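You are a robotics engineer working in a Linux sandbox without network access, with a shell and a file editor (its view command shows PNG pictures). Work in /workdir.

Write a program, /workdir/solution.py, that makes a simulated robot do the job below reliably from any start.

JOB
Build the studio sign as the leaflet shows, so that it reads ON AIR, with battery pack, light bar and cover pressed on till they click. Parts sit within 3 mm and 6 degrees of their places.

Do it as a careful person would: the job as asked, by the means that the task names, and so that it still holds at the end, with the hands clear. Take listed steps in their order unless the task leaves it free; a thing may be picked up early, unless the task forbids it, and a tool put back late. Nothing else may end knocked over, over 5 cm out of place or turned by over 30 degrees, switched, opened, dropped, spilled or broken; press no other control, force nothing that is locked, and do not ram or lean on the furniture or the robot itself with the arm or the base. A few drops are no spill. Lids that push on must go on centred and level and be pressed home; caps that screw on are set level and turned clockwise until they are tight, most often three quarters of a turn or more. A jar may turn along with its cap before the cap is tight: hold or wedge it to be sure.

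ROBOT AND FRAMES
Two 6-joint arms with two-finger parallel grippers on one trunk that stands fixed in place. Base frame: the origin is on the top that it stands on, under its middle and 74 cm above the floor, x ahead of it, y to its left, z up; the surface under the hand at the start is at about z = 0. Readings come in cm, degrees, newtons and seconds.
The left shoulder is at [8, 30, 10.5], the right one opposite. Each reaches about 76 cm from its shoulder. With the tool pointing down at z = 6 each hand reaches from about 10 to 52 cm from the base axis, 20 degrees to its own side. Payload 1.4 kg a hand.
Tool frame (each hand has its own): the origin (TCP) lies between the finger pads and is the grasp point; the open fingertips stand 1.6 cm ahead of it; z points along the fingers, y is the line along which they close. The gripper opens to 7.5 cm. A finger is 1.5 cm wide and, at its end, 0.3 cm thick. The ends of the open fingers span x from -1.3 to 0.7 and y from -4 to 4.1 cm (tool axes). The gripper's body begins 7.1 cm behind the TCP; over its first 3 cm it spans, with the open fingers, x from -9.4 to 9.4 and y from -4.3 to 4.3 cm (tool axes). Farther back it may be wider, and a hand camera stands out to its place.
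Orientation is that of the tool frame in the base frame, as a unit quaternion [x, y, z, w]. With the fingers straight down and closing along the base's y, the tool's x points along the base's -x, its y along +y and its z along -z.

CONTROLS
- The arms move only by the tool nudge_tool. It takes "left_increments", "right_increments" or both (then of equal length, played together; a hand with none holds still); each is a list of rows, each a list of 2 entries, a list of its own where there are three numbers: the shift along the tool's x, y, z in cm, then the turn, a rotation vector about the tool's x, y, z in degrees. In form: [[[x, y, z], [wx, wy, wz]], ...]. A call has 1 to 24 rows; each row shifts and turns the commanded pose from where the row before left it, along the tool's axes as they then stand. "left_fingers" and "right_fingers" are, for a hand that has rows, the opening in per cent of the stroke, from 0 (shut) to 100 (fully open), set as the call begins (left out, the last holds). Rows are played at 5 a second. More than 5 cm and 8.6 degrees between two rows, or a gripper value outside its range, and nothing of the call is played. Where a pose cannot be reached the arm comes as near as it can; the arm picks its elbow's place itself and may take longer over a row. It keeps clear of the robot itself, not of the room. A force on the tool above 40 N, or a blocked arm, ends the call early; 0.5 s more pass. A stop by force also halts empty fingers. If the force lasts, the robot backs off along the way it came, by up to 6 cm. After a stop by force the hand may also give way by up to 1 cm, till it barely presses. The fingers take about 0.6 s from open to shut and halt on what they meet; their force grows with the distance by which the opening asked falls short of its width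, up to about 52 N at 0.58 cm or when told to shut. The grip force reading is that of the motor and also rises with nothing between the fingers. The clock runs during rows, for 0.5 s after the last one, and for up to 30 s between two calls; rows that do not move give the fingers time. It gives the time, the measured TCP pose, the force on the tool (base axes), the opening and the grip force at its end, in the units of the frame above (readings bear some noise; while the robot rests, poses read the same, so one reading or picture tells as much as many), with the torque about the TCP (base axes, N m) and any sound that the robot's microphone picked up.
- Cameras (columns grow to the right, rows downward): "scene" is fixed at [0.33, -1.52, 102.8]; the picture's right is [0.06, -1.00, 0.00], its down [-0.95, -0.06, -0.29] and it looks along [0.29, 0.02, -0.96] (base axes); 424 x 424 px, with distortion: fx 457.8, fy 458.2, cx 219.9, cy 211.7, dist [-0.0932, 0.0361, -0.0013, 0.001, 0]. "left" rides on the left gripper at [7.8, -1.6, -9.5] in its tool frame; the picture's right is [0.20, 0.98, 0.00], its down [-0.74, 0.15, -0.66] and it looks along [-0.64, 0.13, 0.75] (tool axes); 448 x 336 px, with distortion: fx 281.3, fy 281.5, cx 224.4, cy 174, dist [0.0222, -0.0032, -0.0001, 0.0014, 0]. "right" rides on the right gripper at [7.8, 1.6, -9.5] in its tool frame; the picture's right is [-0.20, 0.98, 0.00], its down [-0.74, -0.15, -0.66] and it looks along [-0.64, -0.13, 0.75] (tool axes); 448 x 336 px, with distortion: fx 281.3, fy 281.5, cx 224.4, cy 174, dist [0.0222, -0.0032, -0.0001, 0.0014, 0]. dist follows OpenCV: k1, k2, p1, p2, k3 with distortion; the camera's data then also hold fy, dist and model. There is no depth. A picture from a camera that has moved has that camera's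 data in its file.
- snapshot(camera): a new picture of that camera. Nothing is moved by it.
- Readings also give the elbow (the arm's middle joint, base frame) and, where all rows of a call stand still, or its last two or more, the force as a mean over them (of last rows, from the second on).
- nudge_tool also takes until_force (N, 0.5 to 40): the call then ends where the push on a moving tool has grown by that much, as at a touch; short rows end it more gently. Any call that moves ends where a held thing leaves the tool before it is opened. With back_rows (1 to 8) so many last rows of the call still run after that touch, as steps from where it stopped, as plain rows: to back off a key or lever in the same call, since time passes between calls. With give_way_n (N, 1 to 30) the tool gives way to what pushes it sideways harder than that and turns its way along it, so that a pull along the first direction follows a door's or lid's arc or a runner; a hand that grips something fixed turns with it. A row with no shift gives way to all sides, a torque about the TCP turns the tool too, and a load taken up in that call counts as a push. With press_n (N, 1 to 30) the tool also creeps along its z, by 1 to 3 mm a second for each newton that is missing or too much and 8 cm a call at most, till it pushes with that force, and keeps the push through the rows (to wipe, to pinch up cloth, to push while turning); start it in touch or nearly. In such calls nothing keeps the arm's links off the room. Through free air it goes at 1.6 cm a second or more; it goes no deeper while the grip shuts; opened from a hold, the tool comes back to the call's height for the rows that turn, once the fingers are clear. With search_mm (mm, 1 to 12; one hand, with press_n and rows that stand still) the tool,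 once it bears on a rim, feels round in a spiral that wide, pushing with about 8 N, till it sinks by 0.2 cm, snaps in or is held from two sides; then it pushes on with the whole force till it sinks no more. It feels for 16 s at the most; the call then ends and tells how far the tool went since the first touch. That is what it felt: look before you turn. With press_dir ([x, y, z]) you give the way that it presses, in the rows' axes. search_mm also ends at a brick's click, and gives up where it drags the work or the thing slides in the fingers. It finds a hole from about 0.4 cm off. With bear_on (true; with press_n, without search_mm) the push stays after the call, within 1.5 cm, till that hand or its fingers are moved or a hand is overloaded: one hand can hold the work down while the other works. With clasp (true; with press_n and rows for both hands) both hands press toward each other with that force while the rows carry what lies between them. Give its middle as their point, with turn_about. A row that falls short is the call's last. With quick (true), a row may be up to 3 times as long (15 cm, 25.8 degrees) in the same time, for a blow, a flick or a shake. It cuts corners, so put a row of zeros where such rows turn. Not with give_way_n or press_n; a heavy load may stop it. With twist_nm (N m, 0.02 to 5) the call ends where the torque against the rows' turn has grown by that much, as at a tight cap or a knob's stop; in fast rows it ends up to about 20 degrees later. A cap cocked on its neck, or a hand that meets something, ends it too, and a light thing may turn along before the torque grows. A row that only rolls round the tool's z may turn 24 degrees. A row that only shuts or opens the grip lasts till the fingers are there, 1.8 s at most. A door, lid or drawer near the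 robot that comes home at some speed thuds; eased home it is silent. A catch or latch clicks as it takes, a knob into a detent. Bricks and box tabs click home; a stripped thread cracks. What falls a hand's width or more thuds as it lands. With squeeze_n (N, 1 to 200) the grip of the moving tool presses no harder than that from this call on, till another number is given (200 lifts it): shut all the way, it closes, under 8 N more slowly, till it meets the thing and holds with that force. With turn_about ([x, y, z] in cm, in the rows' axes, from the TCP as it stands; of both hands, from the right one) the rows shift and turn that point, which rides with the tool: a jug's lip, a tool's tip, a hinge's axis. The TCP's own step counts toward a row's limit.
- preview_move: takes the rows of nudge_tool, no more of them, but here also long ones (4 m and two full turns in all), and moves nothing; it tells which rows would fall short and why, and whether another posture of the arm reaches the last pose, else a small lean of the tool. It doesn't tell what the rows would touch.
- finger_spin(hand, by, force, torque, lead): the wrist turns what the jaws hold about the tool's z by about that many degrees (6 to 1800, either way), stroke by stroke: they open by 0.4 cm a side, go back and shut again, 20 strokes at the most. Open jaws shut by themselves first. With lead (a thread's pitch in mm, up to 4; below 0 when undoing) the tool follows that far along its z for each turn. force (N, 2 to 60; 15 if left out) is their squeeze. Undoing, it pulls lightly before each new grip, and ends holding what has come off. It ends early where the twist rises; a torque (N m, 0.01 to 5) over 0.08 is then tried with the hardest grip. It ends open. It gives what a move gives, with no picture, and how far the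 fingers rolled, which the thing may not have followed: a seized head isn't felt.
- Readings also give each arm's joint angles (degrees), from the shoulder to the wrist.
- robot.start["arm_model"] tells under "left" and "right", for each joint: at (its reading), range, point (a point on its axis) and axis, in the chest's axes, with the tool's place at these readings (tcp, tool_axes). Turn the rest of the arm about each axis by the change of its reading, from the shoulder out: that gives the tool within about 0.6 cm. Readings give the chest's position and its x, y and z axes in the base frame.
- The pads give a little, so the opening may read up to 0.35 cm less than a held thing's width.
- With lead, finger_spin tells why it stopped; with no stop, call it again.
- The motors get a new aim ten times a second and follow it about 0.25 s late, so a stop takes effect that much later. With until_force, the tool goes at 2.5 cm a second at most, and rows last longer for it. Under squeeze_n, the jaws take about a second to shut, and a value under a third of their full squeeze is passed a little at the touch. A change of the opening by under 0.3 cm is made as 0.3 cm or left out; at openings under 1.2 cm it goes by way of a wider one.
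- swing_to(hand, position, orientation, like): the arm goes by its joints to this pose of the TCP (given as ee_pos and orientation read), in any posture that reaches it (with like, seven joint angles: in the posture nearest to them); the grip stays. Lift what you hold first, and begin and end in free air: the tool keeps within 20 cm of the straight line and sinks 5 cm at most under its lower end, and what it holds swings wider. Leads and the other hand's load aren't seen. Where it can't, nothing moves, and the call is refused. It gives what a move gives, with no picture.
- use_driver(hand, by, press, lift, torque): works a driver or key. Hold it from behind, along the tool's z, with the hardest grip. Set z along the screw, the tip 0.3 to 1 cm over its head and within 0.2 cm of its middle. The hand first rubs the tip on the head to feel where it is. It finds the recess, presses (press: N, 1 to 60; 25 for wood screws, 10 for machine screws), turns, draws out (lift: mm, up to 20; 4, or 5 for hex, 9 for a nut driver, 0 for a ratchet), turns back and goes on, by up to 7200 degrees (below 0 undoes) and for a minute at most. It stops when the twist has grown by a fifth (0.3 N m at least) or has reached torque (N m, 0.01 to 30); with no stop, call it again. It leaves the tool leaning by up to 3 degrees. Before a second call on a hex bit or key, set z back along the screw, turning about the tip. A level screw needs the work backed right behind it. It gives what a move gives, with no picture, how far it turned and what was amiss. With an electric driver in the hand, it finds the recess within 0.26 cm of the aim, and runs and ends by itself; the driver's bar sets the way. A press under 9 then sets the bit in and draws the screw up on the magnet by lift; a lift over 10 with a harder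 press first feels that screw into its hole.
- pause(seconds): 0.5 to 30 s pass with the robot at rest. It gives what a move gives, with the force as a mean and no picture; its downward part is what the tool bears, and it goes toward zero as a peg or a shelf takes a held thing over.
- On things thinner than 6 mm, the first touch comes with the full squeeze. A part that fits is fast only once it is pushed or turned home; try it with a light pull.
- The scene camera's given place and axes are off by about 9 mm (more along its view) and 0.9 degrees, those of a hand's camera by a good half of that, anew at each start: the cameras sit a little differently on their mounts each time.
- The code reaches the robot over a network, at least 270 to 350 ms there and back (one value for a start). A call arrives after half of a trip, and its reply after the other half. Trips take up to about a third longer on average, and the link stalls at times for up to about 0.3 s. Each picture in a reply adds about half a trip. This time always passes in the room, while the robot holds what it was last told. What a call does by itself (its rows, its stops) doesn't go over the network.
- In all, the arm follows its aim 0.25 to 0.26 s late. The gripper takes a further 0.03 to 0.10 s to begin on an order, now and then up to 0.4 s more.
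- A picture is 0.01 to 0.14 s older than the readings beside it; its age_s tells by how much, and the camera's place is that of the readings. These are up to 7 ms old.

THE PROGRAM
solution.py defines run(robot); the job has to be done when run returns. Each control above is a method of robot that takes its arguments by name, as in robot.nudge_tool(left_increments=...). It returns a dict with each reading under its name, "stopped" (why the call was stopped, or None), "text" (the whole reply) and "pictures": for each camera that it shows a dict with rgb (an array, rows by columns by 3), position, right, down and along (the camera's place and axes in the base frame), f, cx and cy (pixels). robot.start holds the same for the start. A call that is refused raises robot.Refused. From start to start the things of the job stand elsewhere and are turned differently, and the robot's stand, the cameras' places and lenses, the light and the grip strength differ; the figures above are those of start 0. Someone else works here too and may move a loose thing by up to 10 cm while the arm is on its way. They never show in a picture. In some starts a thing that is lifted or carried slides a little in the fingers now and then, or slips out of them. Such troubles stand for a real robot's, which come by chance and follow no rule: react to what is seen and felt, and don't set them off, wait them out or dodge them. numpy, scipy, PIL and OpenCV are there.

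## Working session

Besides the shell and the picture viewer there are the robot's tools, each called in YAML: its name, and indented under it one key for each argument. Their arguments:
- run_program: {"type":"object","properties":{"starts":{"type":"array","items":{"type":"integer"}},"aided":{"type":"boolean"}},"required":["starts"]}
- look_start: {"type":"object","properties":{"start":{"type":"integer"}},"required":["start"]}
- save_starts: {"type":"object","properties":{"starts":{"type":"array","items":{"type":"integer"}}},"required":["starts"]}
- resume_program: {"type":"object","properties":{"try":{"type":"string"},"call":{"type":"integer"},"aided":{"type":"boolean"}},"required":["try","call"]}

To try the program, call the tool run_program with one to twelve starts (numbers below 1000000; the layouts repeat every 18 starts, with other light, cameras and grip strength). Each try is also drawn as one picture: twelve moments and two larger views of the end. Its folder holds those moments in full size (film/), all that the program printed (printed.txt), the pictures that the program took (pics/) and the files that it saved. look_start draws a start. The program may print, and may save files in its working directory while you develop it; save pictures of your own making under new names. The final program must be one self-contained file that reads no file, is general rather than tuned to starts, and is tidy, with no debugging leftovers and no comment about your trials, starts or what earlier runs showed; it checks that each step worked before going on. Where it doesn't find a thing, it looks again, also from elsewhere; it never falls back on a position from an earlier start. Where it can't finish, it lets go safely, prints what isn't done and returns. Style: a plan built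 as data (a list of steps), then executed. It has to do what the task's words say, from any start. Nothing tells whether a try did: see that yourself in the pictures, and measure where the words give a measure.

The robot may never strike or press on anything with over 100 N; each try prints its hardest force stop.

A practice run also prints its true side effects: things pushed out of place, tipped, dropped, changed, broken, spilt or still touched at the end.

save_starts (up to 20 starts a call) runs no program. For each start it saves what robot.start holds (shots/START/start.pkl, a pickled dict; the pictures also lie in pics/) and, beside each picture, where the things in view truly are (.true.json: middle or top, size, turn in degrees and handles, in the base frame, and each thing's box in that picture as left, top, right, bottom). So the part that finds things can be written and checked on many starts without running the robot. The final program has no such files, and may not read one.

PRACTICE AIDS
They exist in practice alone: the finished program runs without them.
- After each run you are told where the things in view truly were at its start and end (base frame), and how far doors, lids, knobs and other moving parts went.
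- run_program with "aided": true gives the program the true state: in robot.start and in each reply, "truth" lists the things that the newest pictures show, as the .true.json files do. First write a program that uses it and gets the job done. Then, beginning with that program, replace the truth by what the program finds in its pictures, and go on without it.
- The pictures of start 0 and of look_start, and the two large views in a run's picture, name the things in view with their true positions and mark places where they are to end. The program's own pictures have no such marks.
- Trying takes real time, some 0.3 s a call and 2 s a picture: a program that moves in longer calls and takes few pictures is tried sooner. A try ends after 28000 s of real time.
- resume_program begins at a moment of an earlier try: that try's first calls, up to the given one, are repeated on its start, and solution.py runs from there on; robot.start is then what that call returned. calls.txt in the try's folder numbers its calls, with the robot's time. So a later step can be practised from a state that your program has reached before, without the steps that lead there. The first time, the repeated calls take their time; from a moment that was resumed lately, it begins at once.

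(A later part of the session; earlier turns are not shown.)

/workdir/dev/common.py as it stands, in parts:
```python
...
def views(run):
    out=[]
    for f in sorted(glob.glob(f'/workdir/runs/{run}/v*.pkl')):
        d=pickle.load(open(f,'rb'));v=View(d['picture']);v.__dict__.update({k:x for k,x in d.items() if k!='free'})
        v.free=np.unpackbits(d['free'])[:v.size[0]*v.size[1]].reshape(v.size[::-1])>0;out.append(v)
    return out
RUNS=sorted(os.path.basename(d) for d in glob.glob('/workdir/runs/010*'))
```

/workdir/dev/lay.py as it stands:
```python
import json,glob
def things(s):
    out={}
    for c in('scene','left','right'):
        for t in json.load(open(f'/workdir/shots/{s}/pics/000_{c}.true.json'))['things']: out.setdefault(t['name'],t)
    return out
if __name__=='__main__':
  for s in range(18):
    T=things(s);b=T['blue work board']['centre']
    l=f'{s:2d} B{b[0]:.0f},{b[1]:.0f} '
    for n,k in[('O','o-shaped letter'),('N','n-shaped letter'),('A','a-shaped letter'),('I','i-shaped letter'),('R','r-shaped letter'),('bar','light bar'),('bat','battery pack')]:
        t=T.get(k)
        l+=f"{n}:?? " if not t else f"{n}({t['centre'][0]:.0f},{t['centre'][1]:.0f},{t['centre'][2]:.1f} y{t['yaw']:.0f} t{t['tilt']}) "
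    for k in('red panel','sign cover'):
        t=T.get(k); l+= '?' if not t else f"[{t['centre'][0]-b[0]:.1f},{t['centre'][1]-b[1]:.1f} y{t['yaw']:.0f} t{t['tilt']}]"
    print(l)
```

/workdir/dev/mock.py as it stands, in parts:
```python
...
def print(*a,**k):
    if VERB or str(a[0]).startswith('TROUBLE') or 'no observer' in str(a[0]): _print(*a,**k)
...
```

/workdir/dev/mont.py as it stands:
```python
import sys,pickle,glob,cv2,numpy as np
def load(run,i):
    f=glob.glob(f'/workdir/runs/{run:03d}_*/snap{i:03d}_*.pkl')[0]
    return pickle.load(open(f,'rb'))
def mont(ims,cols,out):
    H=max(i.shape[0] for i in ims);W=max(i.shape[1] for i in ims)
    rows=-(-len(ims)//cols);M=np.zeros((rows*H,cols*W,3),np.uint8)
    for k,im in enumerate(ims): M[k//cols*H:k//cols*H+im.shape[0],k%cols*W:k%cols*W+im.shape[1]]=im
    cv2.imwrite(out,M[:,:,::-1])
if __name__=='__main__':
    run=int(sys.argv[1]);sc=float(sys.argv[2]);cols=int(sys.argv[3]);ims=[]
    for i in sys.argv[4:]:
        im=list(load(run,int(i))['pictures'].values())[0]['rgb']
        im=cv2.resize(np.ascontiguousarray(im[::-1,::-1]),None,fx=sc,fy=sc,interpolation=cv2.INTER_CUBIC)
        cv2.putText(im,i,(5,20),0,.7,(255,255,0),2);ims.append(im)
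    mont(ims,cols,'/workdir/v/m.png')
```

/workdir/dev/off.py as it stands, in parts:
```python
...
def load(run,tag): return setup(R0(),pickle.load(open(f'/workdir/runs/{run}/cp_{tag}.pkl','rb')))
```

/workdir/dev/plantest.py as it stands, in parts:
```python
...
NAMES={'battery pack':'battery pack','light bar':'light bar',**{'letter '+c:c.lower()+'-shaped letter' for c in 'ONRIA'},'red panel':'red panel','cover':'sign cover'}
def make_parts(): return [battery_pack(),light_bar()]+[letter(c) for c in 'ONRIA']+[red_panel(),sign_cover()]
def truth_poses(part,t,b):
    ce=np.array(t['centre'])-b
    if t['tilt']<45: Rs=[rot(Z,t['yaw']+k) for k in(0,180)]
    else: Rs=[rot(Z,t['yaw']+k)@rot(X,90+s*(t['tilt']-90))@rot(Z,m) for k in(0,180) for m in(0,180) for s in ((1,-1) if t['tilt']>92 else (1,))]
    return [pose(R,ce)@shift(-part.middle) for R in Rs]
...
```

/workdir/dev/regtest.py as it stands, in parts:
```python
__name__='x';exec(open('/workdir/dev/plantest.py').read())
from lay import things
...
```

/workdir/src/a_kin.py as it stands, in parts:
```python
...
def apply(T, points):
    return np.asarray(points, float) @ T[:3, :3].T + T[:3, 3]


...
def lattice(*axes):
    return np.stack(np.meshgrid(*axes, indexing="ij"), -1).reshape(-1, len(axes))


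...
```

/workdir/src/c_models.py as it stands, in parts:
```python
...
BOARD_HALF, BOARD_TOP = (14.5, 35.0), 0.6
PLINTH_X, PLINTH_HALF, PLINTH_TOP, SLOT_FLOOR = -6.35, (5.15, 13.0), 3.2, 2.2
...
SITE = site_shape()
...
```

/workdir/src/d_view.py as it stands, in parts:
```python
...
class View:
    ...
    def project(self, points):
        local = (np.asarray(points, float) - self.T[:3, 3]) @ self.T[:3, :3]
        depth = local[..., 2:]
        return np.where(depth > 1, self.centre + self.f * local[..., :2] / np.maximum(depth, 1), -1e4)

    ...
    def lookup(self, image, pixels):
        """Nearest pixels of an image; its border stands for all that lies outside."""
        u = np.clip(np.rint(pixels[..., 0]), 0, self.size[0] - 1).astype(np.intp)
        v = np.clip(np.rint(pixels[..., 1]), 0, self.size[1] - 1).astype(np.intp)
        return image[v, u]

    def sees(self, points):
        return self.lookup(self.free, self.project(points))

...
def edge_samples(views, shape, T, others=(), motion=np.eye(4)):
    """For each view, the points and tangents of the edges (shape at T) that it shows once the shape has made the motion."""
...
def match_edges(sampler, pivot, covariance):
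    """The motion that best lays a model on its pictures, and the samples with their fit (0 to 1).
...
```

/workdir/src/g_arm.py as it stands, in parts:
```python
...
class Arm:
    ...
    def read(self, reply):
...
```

View /workdir/v/m.png

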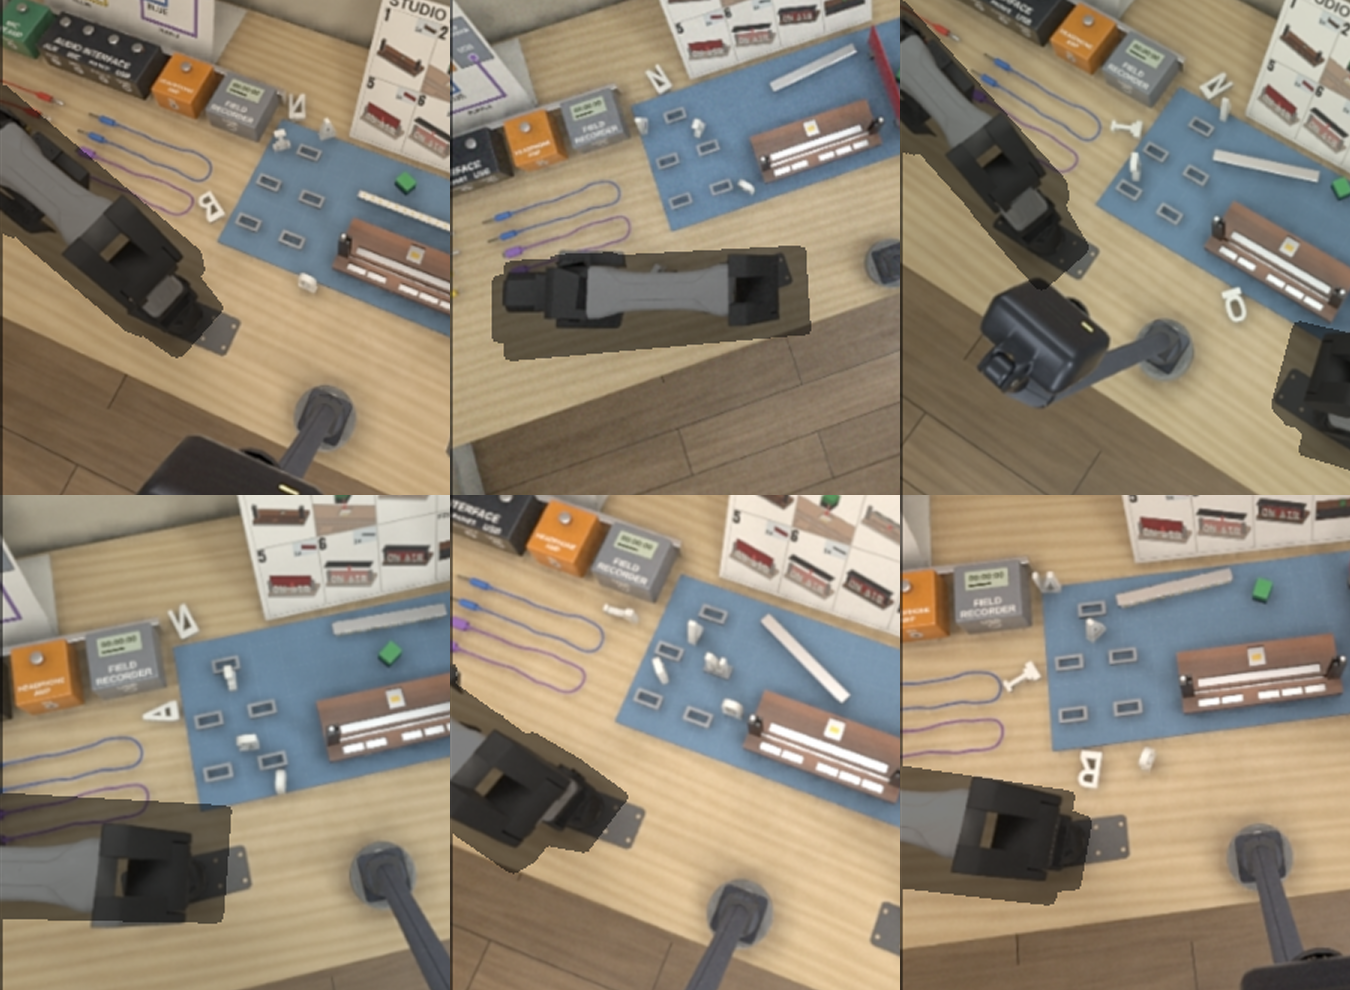

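```bash
cd /workdir; cat dev/e3.py | head -60; cat > /tmp/ls.py <<'E'
exec(open('/workdir/dev/common.py').read())
for r in ['009_start4']+RUNS:
    V=views(r);print(r,[(i,v.tag[:6],round(float(v.fit),2)) for i,v in enumerate(V)])
print(V[3].__dict__.keys());print(V[0].truth[0])
E
python3 /tmp/ls.py | cut -c1-700
```

```text
import pickle,time
np.set_printoptions(precision=2,suppress=True,linewidth=200)
def rp(r,h): return pose(Rotation.from_quat(r[h+'_orientation']).as_matrix(),r[h+'_ee_pos'])
def run(robot):
    h='right';Z6=[[0,0,0],[0,0,0]]
    def sw(T):
        t=time.time()
        try: r=robot.swing_to(hand=h,position=T[:3,3].tolist(),orientation=Rotation.from_matrix(T[:3,:3]).as_quat().tolist())
        except robot.Refused as e:
            print('refused',T[:3,3],e);r=robot.pause(seconds=.5);A=rp(r,h);D=[inv(blend(A,T,i/10))@blend(A,T,(i+1)/10) for i in range(10)]
            r=robot.nudge_tool(right_increments=[[d[:3,3].tolist(),rotvec(d[:3,:3]).tolist()] for d in D])
        print('swing',r['t'],round(time.time()-t,2),T[:3,3],rp(r,h)[:3,3]-T[:3,3],inverse(h,rp(r,h))-inverse(h,T),r[h+'_force']);return r
    def nd(tag,rows,**kw):
        t=time.time();r=robot.nudge_tool(right_increments=rows,**kw)
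        print(tag,r['t'],round(time.time()-t,2),rp(r,h)[:3,3],r[h+'_force'],r['stopped'],[l for l in r['text'].split('\n') if not l.startswith(('left','right_','chest','t:','right joints'))]);return r
    sw(pose(rot(Y,-10)@DOWN,[38,-30,16]))
    for p in [(41,-10,15),(41,-10,15),(41,-10,15.3),(41,-10,14),(41,-9,14),(41,-10,14),(40,-10,14),(41,-10,14),(41,-10,6)]: sw(pose(DOWN,p))
    for i in range(3): nd('zero',[Z6])
    nd('shut',[Z6],right_fingers=0)
    nd('touch',[[[0,0,.5],[0,0,0]]]*12,until_force=6)
    nd('zero',[Z6]);nd('zero',[Z6])
    nd('up',[[[0,0,-.5],[0,0,0]]]*2)
    nd('press',[Z6]*10,press_n=10)
    nd('zero',[Z6]);nd('up',[[[0,0,-.5],[0,0,0]]]*2)
    nd('press',[Z6]*10,press_n=25)
    nd('up',[[[0,0,-.5],[0,0,0]]]*2)
    nd('search',[Z6]*3,press_n=12,search_mm=3)
    nd('up',[[[0,0,-.5],[0,0,0]]]*2)
    nd('deep',[[[0,0,.25],[0,0,0]]]*8)
    nd('deep',[[[0,0,.25],[0,0,0]]]*2)
    nd('deep',[[[0,0,.25],[0,0,0]]]*2)
    nd('up',[[[0,0,-1],[0,0,0]]]*3)
    print(robot.preview_move(right_increments=[[[0,0,-1],[0,0,0]]])['text'])
    sw(pose(DOWN,[41,-10,6]))
    # is the plinth fixed? push its rear side gently
    sw(pose(DOWN,[38,-10,4.0]))
    nd('push',[[[.4,0,0],[0,0,0]]]*12,until_force=14)
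    nd('back',[[[-1,0,0],[0,0,0]]]*3)
    sw(pose(DOWN,[41,-10,14]))
009_start4 [(0, 'scene', 0.0), (1, 'cal', 0.76), (2, 'cal', 0.71), (3, 'cal', 0.78), (4, 'cal', 0.69), (5, 'o-shap', 0.64), (6, 'o-shap', 0.66), (7, 'n-shap', 0.78), (8, 'n-shap', 0.84), (9, 'a-shap', 0.63), (10, 'a-shap', 0.71), (11, 'i-shap', 0.8), (12, 'i-shap', 0.7), (13, 'r-shap', 0.67), (14, 'r-shap', 0.53), (15, 'light ', 0.83), (16, 'light ', 0.77), (17, 'batter', 0.7), (18, 'batter', 0.87), (19, 'red pa', 0.76), (20, 'red pa', 0.75), (21, 'sign c', 0.56), (22, 'sign c', 0.9)]
010_start1 [(0, 'scene', 0.0), (1, 'cal', 0.53), (2, 'cal', 0.53), (3, 'cal', 0.8), (4, 'cal', 0.72), (5, 'o-shap', 0.56), (6, 'o-shap', 0.65), (7, 'n-shap', 0.62), (8, 'n-shap', 0.55), (9, 'a-shap', 0.64), (10, 'a-shap', 0.72), (11, 'i-shap', 0.63), (12, 'i-shap', 0.61), (13, 'r-shap', 0.62), (14, 'r-shap', 0.59), (15, 'light ', 0.65), (16, 'light ', 0.71), (17, 'batter', 0.66), (18, 'batter', 0.68), (19, 'red pa', 0.71), (20, 'red pa', 0.62), (21, 'sign c', 0.63), (22, 'sign c', 0.8)]
010_start12 [(0, 'scene', 0.0), (1, 'cal', 0.77), (2, 'cal', 0.75), (3, 'cal', 0.81), (4, 'cal', 0.79), (5, 'o-shap', 0.72), (6, 'o-shap', 0.73), (7, 'n-shap', 0.78), (8, 'n-shap', 0.62), (9, 'a-shap', 0.71), (10, 'a-shap', 0.68), (11, 'i-shap', 0.75), (12, 'i-shap', 0.68), (13, 'r-shap', 0.0), (14, 'r-shap', 0.58), (15, 'light ', 0.81), (16, 'light ', 0.73), (17, 'batter', 0.73), (18, 'batter', 0.64), (19, 'red pa', 0.75), (20, 'red pa', 0.7), (21, 'sign c', 0.86), (22, 'sign c', 0.71)]
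010_start14 [(0, 'scene', 0.0), (1, 'cal', 0.64), (2, 'cal', 0.74), (3, 'cal', 0.68), (4, 'cal', 0.67), (5, 'o-shap', 0.78), (6, 'o-shap', 0.75), (7, 'n-shap', 0.48), (8, 'n-shap', 0.0), (9, 'a-shap', 0.94), (10, 'a-shap', 0.64), (11, 'i-shap', 0.61), (12, 'i-shap', 0.51), (13, 'r-shap', 0.68), (14, 'r-shap', 0.59), (15, 'light ', 0.53), (16, 'light ', 0.67), (17, 'batter', 0.77), (18, 'batter', 0.69), (19, 'red pa', 0.75), (20, 'red pa', 0.82), (21, 'sign c', 0.52), (22, 'sign c', 0.78)]
010_start15 [(0, 'scene', 0.0), (1, 'cal', 0.55), (2, 'cal', 0.62), (3, 'cal', 0.78), (4, 'cal', 0.75), (5, 'o-shap', 0.51), (6, 'o-shap', 0.59), (7, 'n-shap', 0.63), (8, 'n-shap', 0.0), (9, 'a-shap', 0.57), (10, 'a-shap', 0.57), (11, 'i-shap', 0.58), (12, 'i-shap', 0.52), (13, 'r-shap', 0.53), (14, 'r-shap', 0.48), (15, 'light ', 0.83), (16, 'light ', 0.91), (17, 'batter', 0.83), (18, 'batter', 0.75), (19, 'red pa', 0.68), (20, 'red pa', 0.85), (21, 'sign c', 0.92), (22, 'sign c', 0.71)]
010_start2 [(0, 'scene', 0.0), (1, 'cal', 0.64), (2, 'cal', 0.44), (3, 'cal', 0.57), (4, 'cal', 0.51), (5, 'o-shap', 0.48), (6, 'o-shap', 0.52), (7, 'n-shap', 0.55), (8, 'n-shap', 0.62), (9, 'a-shap', 0.69), (10, 'a-shap', 0.59), (11, 'i-shap', 0.73), (12, 'i-shap', 0.99), (13, 'r-shap', 0.61), (14, 'r-shap', 0.68), (15, 'light ', 0.7), (16, 'light ', 0.71), (17, 'batter', 0.64), (18, 'batter', 0.59), (19, 'red pa', 0.43), (20, 'red pa', 0.58), (21, 'sign c', 0.59), (22, 'sign c', 0.89)]
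010_start3 [(0, 'scene', 0.0), (1, 'cal', 0.83), (2, 'cal', 0.7), (3, 'cal', 0.68), (4, 'cal', 0.78), (5, 'o-shap', 0.62), (6, 'o-shap', 0.55), (7, 'n-shap', 0.78), (8, 'n-shap', 0.64), (9, 'a-shap', 0.72), (10, 'a-shap', 0.66), (11, 'i-shap', 0.83), (12, 'i-shap', 0.61), (13, 'r-shap', 0.67), (14, 'light ', 0.62), (15, 'light ', 0.58), (16, 'batter', 0.86), (17, 'batter', 0.68), (18, 'red pa', 0.68), (19, 'red pa', 0.75), (20, 'sign c', 0.73), (21, 'sign c', 0.75)]
010_start8 [(0, 'scene', 0.0), (1, 'cal', 0.84), (2, 'cal', 0.81), (3, 'cal', 0.71), (4, 'cal', 0.72), (5, 'o-shap', 0.71), (6, 'o-shap', 0.55), (7, 'n-shap', 0.61), (8, 'n-shap', 0.64), (9, 'a-shap', 0.66), (10, 'a-shap', 0.64), (11, 'i-shap', 0.62), (12, 'i-shap', 0.58), (13, 'r-shap', 0.0), (14, 'r-shap', 0.5), (15, 'light ', 0.73), (16, 'light ', 0.61), (17, 'batter', 0.6), (18, 'batter', 0.89), (19, 'red pa', 0.63), (20, 'red pa', 0.75), (21, 'sign c', 0.59), (22, 'sign c', 0.93)]
010_start9 [(0, 'scene', 0.0), (1, 'cal', 0.6), (2, 'cal', 0.73), (3, 'cal', 0.76), (4, 'cal', 0.76), (5, 'o-shap', 0.71), (6, 'o-shap', 0.7), (7, 'n-shap', 0.53), (8, 'n-shap', 0.6), (9, 'a-shap', 0.6), (10, 'a-shap', 0.53), (11, 'i-shap', 0.51), (12, 'i-shap', 0.51), (13, 'r-shap', 0.51), (14, 'r-shap', 0.65), (15, 'light ', 0.79), (16, 'light ', 0.71), (17, 'batter', 0.63), (18, 'batter', 0.65), (19, 'red pa', 0.71), (20, 'red pa', 0.79), (21, 'sign c', 0.73), (22, 'sign c', 0.87)]
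dict_keys(['f', 'centre', 'size', 'rgb', 'tone', 'frame', 'free', 'T', 'ridge_maps', 'picture', 'tag', 'fit', 'side', 'lead', 'q', 'mount', 'opening'])Traceback (most recent call last):
  File "/tmp/ls.py", line 4, in <module>
    print(V[3].__dict__.keys());print(V[0].truth[0])
                                      ~~~~~~~~~~^^^
KeyError: 0
```

```bash
cd /workdir; cat > /tmp/ls.py <<'E'
exec(open('/workdir/dev/common.py').read())
ims=[]
for r,idx in (('010_start1',(5,7,9,13)),('010_start14',(5,7,11,13)),('010_start9',(7,9,13,15))):
    V=views(r)
    for i in idx:
        im=np.ascontiguousarray(V[i].picture['rgb']).copy();cv2.putText(im,f'{r[4:]} {i} {V[i].tag[:6]}',(4,16),0,.5,(0,255,255),1);ims.append(im)
mont(ims,3,'/workdir/v/m.png')
print(V[0].truth.keys());print(V[0].truth['o-shaped letter'])
E
python3 /tmp/ls.py | cut -c1-700
```

```text
dict_keys(['o-shaped letter', 'n-shaped letter', 'a-shaped letter', 'i-shaped letter', 'r-shaped letter', 'red panel', 'light bar', 'battery pack', 'sign cover', 'purple lead', 'purple plug', 'purple t-shirt', 'blue lead', 'blue plug', 'field recorder', 'headphone amp', 'blue work board', 'sign plinth'])
{'name': 'o-shaped letter', 'centre': [17.5, 2.9, 2.9], 'size': [3.3, 1.2, 5.8], 'yaw': 101.0, 'tilt': 0, 'foot_top_z': [0.0, 5.8]}
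```

View /workdir/v/m.png

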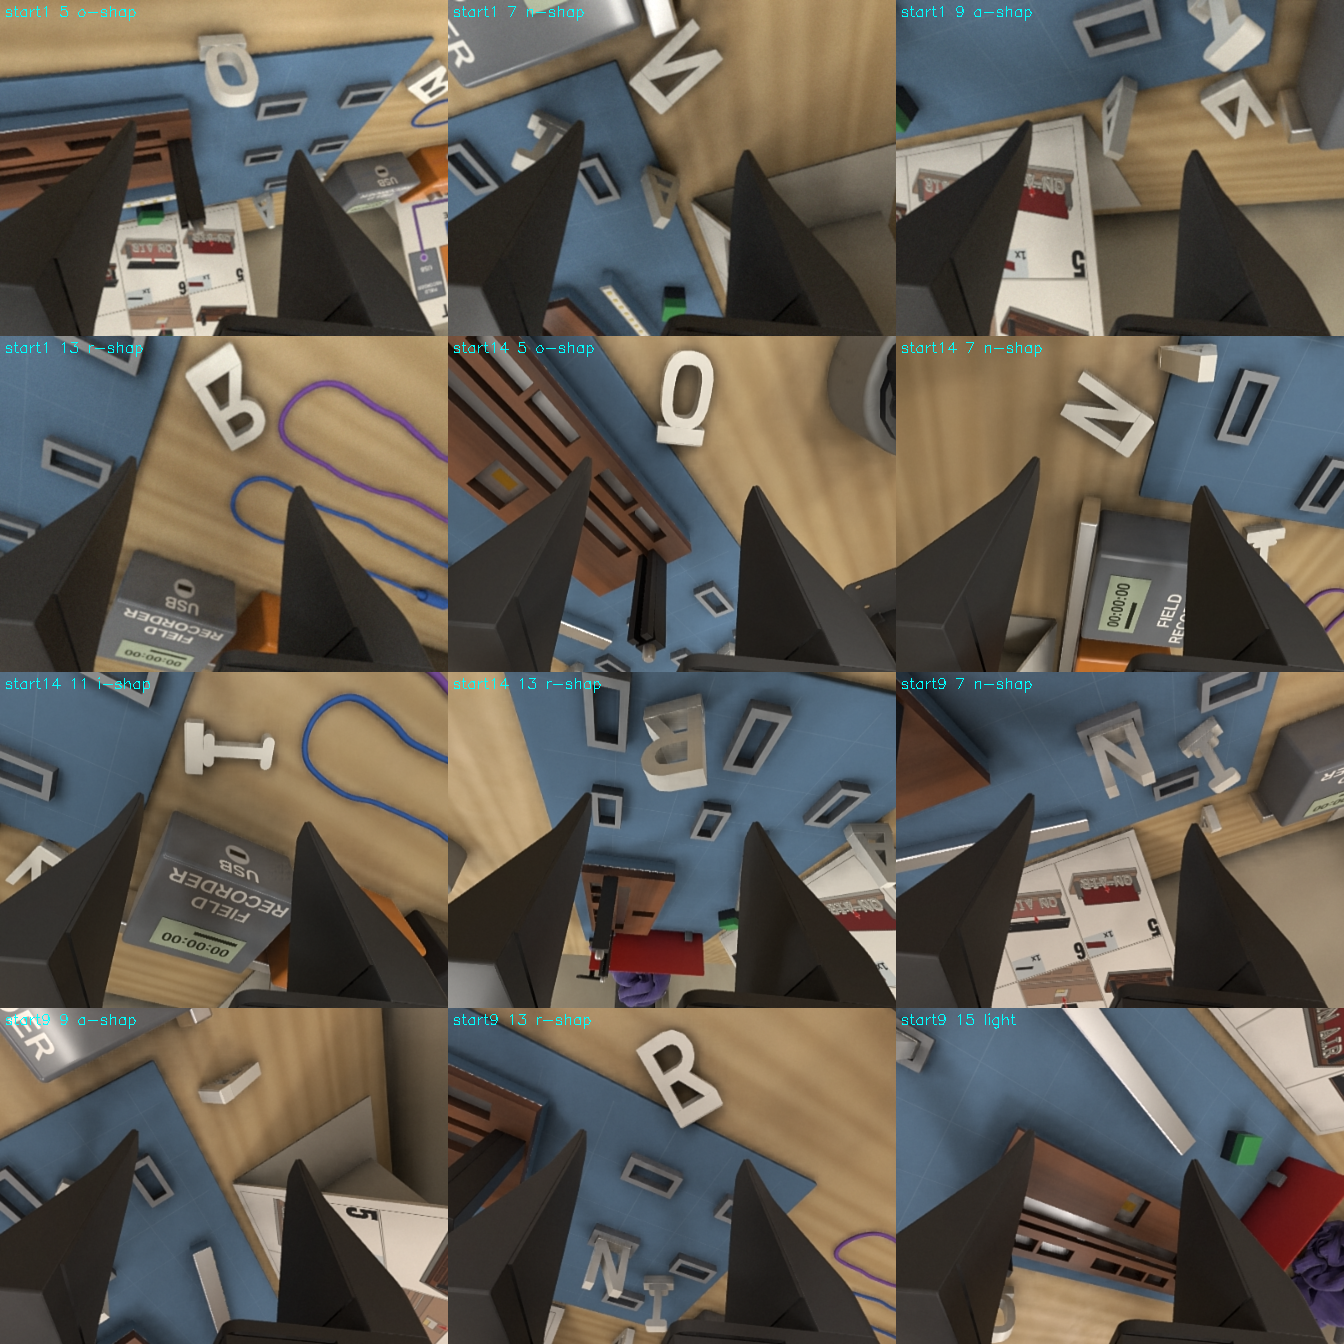

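```bash
cd /workdir; cat > dev/ds.py <<'E'
"""dataset with part poses fitted from the truth"""
__name__='x';exec(open('/workdir/dev/plantest.py').read())
PARTS={p.name:p for p in make_parts()}
def build():
    out={}
    for r in ['009_start4']+RUNS:
        V=views(r);tr=V[0].truth;b=np.array(tr['blue work board']['centre'])*(1,1,0);poses={}
        for n,p in PARTS.items():
            vs=[v for v in V if v.tag==NAMES[n]]
            if NAMES[n] not in tr or not vs: continue
            res=[]
            for T in truth_poses(p,tr[NAMES[n]],b):
                fs=[]
                for v in vs:
                    m,_,f=match_edges(lambda m:edge_samples([v],p.shape,T,[(SITE,np.eye(4))],m),apply(T,p.middle),np.diag([.5,.5,.3,1.5,1.5,2])**2)
                    fs.append((f.mean(),m@T))
                res.append(fs)
            best=max(res,key=lambda fs:sum(f for f,_ in fs))
            for v,(f,T) in zip(vs,best): poses[V.index(v)]=(n,f,T)
            print(r,n,[np.round([f for f,_ in fs],2).tolist() for fs in res][:4],flush=True)
        out[r]=poses
    pickle.dump(out,open('/workdir/dev/ds.pkl','wb'))
if len(sys.argv)>1 and sys.argv[1]=='build': build()
E
time python3 dev/ds.py build | cut -c1-130
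```

```text
009_start4 battery pack [[0.89, 0.89], [0.89, 0.89]]
009_start4 light bar [[0.96, 0.7], [0.96, 0.7], [0.71, 0.57], [0.71, 0.57]]
009_start4 letter O [[0.63, 0.56], [0.63, 0.56], [0.83, 0.78], [0.83, 0.78]]
009_start4 letter N [[0.66, 0.83], [0.53, 0.62]]
009_start4 letter R [[0.82, 0.86], [0.42, 0.46]]
009_start4 letter I [[0.74, 0.72], [0.74, 0.72]]
009_start4 letter A [[0.83, 0.84], [0.83, 0.84]]
009_start4 red panel [[0.71, 0.61], [0.71, 0.61]]
009_start4 cover [[0.93, 0.91], [0.93, 0.91]]
010_start1 battery pack [[0.85, 0.89], [0.85, 0.89]]
010_start1 light bar [[0.75, 0.8], [0.75, 0.8]]
010_start1 letter O [[0.8, 0.8], [0.8, 0.8]]
010_start1 letter N [[0.67, 0.72], [0.5, 0.59], [0.61, 0.6], [0.45, 0.5]]
010_start1 letter R [[0.72, 0.72], [0.4, 0.41], [0.33, 0.35], [0.41, 0.4]]
010_start1 letter I [[0.72, 0.69], [0.72, 0.69]]
010_start1 letter A [[0.82, 0.75], [0.81, 0.75]]
010_start1 red panel [[0.72, 0.53], [0.73, 0.53]]
010_start1 cover [[0.88, 0.93], [0.88, 0.93]]
010_start12 battery pack [[0.57, 0.86], [0.57, 0.86]]
010_start12 light bar [[0.96, 0.71], [0.96, 0.71], [0.74, 0.57], [0.74, 0.57]]
010_start12 letter O [[0.86, 0.8], [0.86, 0.8]]
010_start12 letter N [[0.5, 0.52], [0.62, 0.6], [0.57, 0.57], [0.74, 0.73]]
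010_start12 letter R [[0.69, 0.77], [0.5, 0.41]]
010_start12 letter I [[0.64, 0.77], [0.64, 0.77]]
010_start12 letter A [[0.84, 0.72], [0.84, 0.72]]
010_start12 red panel [[0.61, 0.67], [0.61, 0.68]]
010_start12 cover [[0.95, 0.97], [0.95, 0.97]]
010_start14 battery pack [[0.91, 0.86], [0.91, 0.86]]
010_start14 light bar [[0.97, 0.73], [0.97, 0.73], [0.94, 0.72], [0.94, 0.72]]
010_start14 letter O [[0.78, 0.76], [0.63, 0.61], [0.78, 0.76], [0.64, 0.62]]
010_start14 letter N [[0.5, 0.54], [0.65, 0.63], [0.54, 0.6], [0.76, 0.81]]
010_start14 letter R [[0.79, 0.82], [0.43, 0.58]]
010_start14 letter I [[0.56, 0.65], [0.56, 0.65], [0.79, 0.82], [0.79, 0.82]]
010_start14 letter A [[0.77, 0.81], [0.77, 0.81]]
010_start14 red panel [[0.62, 0.76], [0.66, 0.76]]
010_start14 cover [[0.93, 0.93], [0.93, 0.93]]
010_start15 battery pack [[0.88, 0.89], [0.88, 0.89]]
010_start15 light bar [[0.87, 0.91], [0.87, 0.91], [0.87, 0.75], [0.87, 0.75]]
010_start15 letter O [[0.76, 0.88], [0.76, 0.88]]
010_start15 letter N [[0.85, 0.83], [0.59, 0.63], [0.71, 0.5], [0.47, 0.48]]
010_start15 letter R [[0.78, 0.84], [0.47, 0.58]]
010_start15 letter I [[0.8, 0.67], [0.79, 0.67]]
010_start15 letter A [[0.79, 0.84], [0.79, 0.84], [0.28, 0.29], [0.29, 0.29]]
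010_start15 red panel [[0.69, 0.8], [0.69, 0.8]]
010_start15 cover [[0.95, 0.95], [0.95, 0.95]]
010_start2 battery pack [[0.86, 0.32], [0.86, 0.32]]
010_start2 light bar [[0.93, 0.77], [0.93, 0.77], [0.69, 0.63], [0.69, 0.63]]
010_start2 letter O [[0.82, 0.84], [0.82, 0.84]]
010_start2 letter N [[0.85, 0.81], [0.65, 0.58]]
010_start2 letter R [[0.81, 0.81], [0.45, 0.43]]
010_start2 letter I [[0.4, 0.24], [0.39, 0.26], [0.4, 0.24], [0.39, 0.26]]
010_start2 letter A [[0.75, 0.8], [0.74, 0.8]]
010_start2 red panel [[0.73, 0.65], [0.74, 0.65]]
010_start2 cover [[0.95, 0.87], [0.95, 0.87]]
010_start3 battery pack [[0.85, 0.84], [0.85, 0.84]]
010_start3 light bar [[0.7, 0.65], [0.7, 0.64], [0.8, 0.75], [0.8, 0.76]]
010_start3 letter O [[0.78, 0.86], [0.78, 0.86]]
010_start3 letter N [[0.83, 0.81], [0.8, 0.55]]
010_start3 letter R [[0.45], [0.29], [0.41], [0.71]]
010_start3 letter I [[0.69, 0.75], [0.69, 0.75], [0.5, 0.54], [0.5, 0.54]]
010_start3 letter A [[0.71, 0.8], [0.71, 0.8]]
010_start3 red panel [[0.66, 0.56], [0.66, 0.54]]
010_start3 cover [[0.96, 0.93], [0.96, 0.93]]
010_start8 battery pack [[0.82, 0.77], [0.82, 0.77]]
010_start8 light bar [[0.69, 0.64], [0.69, 0.64], [0.56, 0.7], [0.56, 0.7]]
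010_start8 letter O [[0.58, 0.69], [0.58, 0.69]]
010_start8 letter N [[0.58, 0.68], [0.51, 0.51]]
010_start8 letter R [[0.68, 0.61], [0.34, 0.33]]
010_start8 letter I [[0.64, 0.73], [0.64, 0.73]]
010_start8 letter A [[0.71, 0.62], [0.71, 0.62]]
010_start8 red panel [[0.53, 0.65], [0.54, 0.65]]
010_start8 cover [[0.88, 0.83], [0.88, 0.83]]
010_start9 battery pack [[0.92, 0.85], [0.92, 0.85]]
010_start9 light bar [[0.96, 0.67], [0.96, 0.67], [0.69, 0.55], [0.69, 0.55]]
010_start9 letter O [[0.8, 0.77], [0.8, 0.77]]
010_start9 letter N [[0.87, 0.79], [0.56, 0.74]]
010_start9 letter R [[0.4, 0.4], [0.4, 0.42], [0.29, 0.29], [0.31, 0.33]]
010_start9 letter I [[0.7, 0.73], [0.7, 0.73]]
010_start9 letter A [[0.2, 0.2], [0.23, 0.21], [0.2, 0.2], [0.23, 0.21]]
010_start9 red panel [[0.71, 0.8], [0.71, 0.8]]
010_start9 cover [[0.82, 0.96], [0.82, 0.96]]
real	0m47.583s
user	1m21.253s
sys	0m1.127s
```

```bash
cd /workdir; cat > /tmp/cs.py <<'E'
import sys;sys.argv=['x']
exec(open('/workdir/dev/ds.py').read())
DS=pickle.load(open('/workdir/dev/ds.pkl','rb'))
def sil(v,sh,T):
    m=np.zeros(v.size[::-1],np.uint8)
    for p in sh.prisms:
        for ring in p.rings:
            for a,b in zip(ring,np.roll(ring,-1,0)):
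                q=v.project(apply(T@p.frame,[(*a,p.z[0]),(*b,p.z[0]),(*b,p.z[1]),(*a,p.z[1])]));cv2.fillConvexPoly(m,np.rint(q*8).astype(np.int32),1,shift=3)
        for z in p.z:
            cv2.fillPoly(m,[np.rint(v.project(apply(T@p.frame,np.column_stack([r,np.full(len(r),z)])))*8).astype(np.int32) for r in p.rings],1,shift=3)
    return m
def chroma(rgb):
    l=np.log(rgb+4);return np.stack([l[...,0]-l[...,2],l[...,1]-(l[...,0]+l[...,2])/2,l.mean(-1)],-1)
def grounds(v):
    c=chroma(v.rgb);P=lattice(np.arange(-30,14,1.),np.arange(-36,36,1.))
    onb=(np.abs(P)<np.array(BOARD_HALF)-1).all(1)&~(np.abs(P-(PLINTH_X,0))<np.array(PLINTH_HALF)+2).all(1);ont=(np.abs(P)>np.array(BOARD_HALF)+1).any(1)
    out=[]
    for m,z in((onb,.6),(ont,0)):
        Q=np.column_stack([P[m],np.full(m.sum(),z)]);Q=Q[v.sees(Q)];out.append(np.median(v.lookup(c,v.project(Q)),0) if len(Q)>10 else np.full(3,np.nan))
    return out
if 1:
  for r,poses in DS.items():
    V=views(r);print(r,'scene',*grounds(V[0]))
    for i,(n,f,T) in poses.items():
        if f<.65 or i%2: continue
        v=V[i];m=cv2.erode(sil(v,PARTS[n].shape,T),np.ones((3,3)))>0;m&=v.free;c=chroma(v.rgb)[m]
        if len(c) and r[-1] in '18': print('  ',v.side[0],n[-5:],*grounds(v),'|',*np.percentile(c,(10,50,90),axis=0).T)
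E
python3 /tmp/cs.py
```

```text
009_start4 scene [-0.42  0.03  4.59] [0.44 0.08 4.99]
010_start1 scene [-0.32  0.03  4.55] [0.52 0.07 4.97]
   l  pack [-0.42  0.04  4.64] [nan nan nan] | [-0.39 -0.27 -0.09] [0.01 0.6  0.68] [3.06 3.93 4.33]
   l t bar [-0.36  0.03  4.27] [0.41 0.06 4.87] | [-0.35  0.11  0.32] [0.01 0.03 0.09] [4.23 5.02 5.16]
   l ter O [0.   0.01 4.26] [0.48 0.08 4.96] | [0.09 0.18 0.28] [0.02 0.03 0.04] [4.65 5.05 5.42]
   l ter N [-0.4   0.04  4.55] [nan nan nan] | [0.1  0.12 0.26] [0.02 0.03 0.05] [4.08 5.04 5.17]
   l ter R [-0.38  0.03  4.74] [0.47 0.08 5.01] | [0.1  0.12 0.29] [0.02 0.03 0.04] [4.33 5.26 5.34]
   l ter I [-0.4   0.04  4.66] [nan nan nan] | [0.01 0.11 0.18] [0.02 0.02 0.03] [4.48 4.94 5.2 ]
   l ter A [-0.41  0.04  4.71] [nan nan nan] | [0.04 0.06 0.3 ] [0.02 0.03 0.04] [4.55 4.81 5.07]
   r cover [ 0.14 -0.02  4.01] [0.43 0.05 5.14] | [-0.17  0.11  0.16] [-0.03 -0.01  0.01] [3.25 3.96 4.41]
010_start12 scene [-0.47  0.03  4.63] [0.39 0.07 5.01]
010_start14 scene [-0.44  0.06  4.58] [0.41 0.09 4.99]
010_start15 scene [-0.44  0.04  4.6 ] [0.41 0.08 4.98]
010_start2 scene [-0.36  0.02  4.75] [0.48 0.07 5.15]
010_start3 scene [-0.35  0.02  4.65] [0.5  0.06 5.05]
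010_start8 scene [-0.44  0.02  4.61] [0.41 0.06 5.02]
   r  pack [-0.46  0.04  4.41] [nan nan nan] | [-0.43 -0.25 -0.2 ] [0.01 0.65 0.69] [3.38 4.23 4.34]
   r ter O [-0.35  0.02  4.63] [0.44 0.08 4.76] | [0.06 0.14 0.18] [0.02 0.03 0.05] [4.67 4.91 5.1 ]
   r ter N [-0.48  0.04  4.59] [nan nan nan] | [-0.05  0.01  0.05] [0.02 0.03 0.04] [4.5  4.77 4.95]
   r ter I [-0.46  0.04  4.41] [nan nan nan] | [-0.    0.06  0.08] [0.02 0.03 0.04] [4.51 4.71 5.1 ]
   r cover [-0.02  0.01  3.82] [nan nan nan] | [-0.22 -0.01  0.03] [-0.03  0.    0.03] [3.25 3.75 3.96]
010_start9 scene [-0.38  0.03  4.53] [0.48 0.08 4.94]
```

```bash
cd /workdir; cat > /tmp/cs2.py <<'E'
import sys;sys.argv=['x']
exec(open('/tmp/cs.py').read().replace('if 1:','if 0:'))
ims=[]
for r in ['009_start4']+RUNS:
    V=views(r);tr=V[0].truth
    for n in ('light bar','cover'):
      for i,(m,f,T) in DS[r].items():
        if m==n and len(ims)<100 and (n=='light bar' or r[-1] in '48'):
            v=V[i];c=v.project(apply(T,PARTS[n].middle)).astype(int);im=cv2.getRectSubPix(np.ascontiguousarray(v.picture['rgb']),(336,200),(float(np.clip(c[0],168,280)),float(np.clip(c[1],100,236))));ims.append(im)
mont(ims,4,'/workdir/v/m.png')
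E
python3 /tmp/cs2.py
```

```text
(no output)
```

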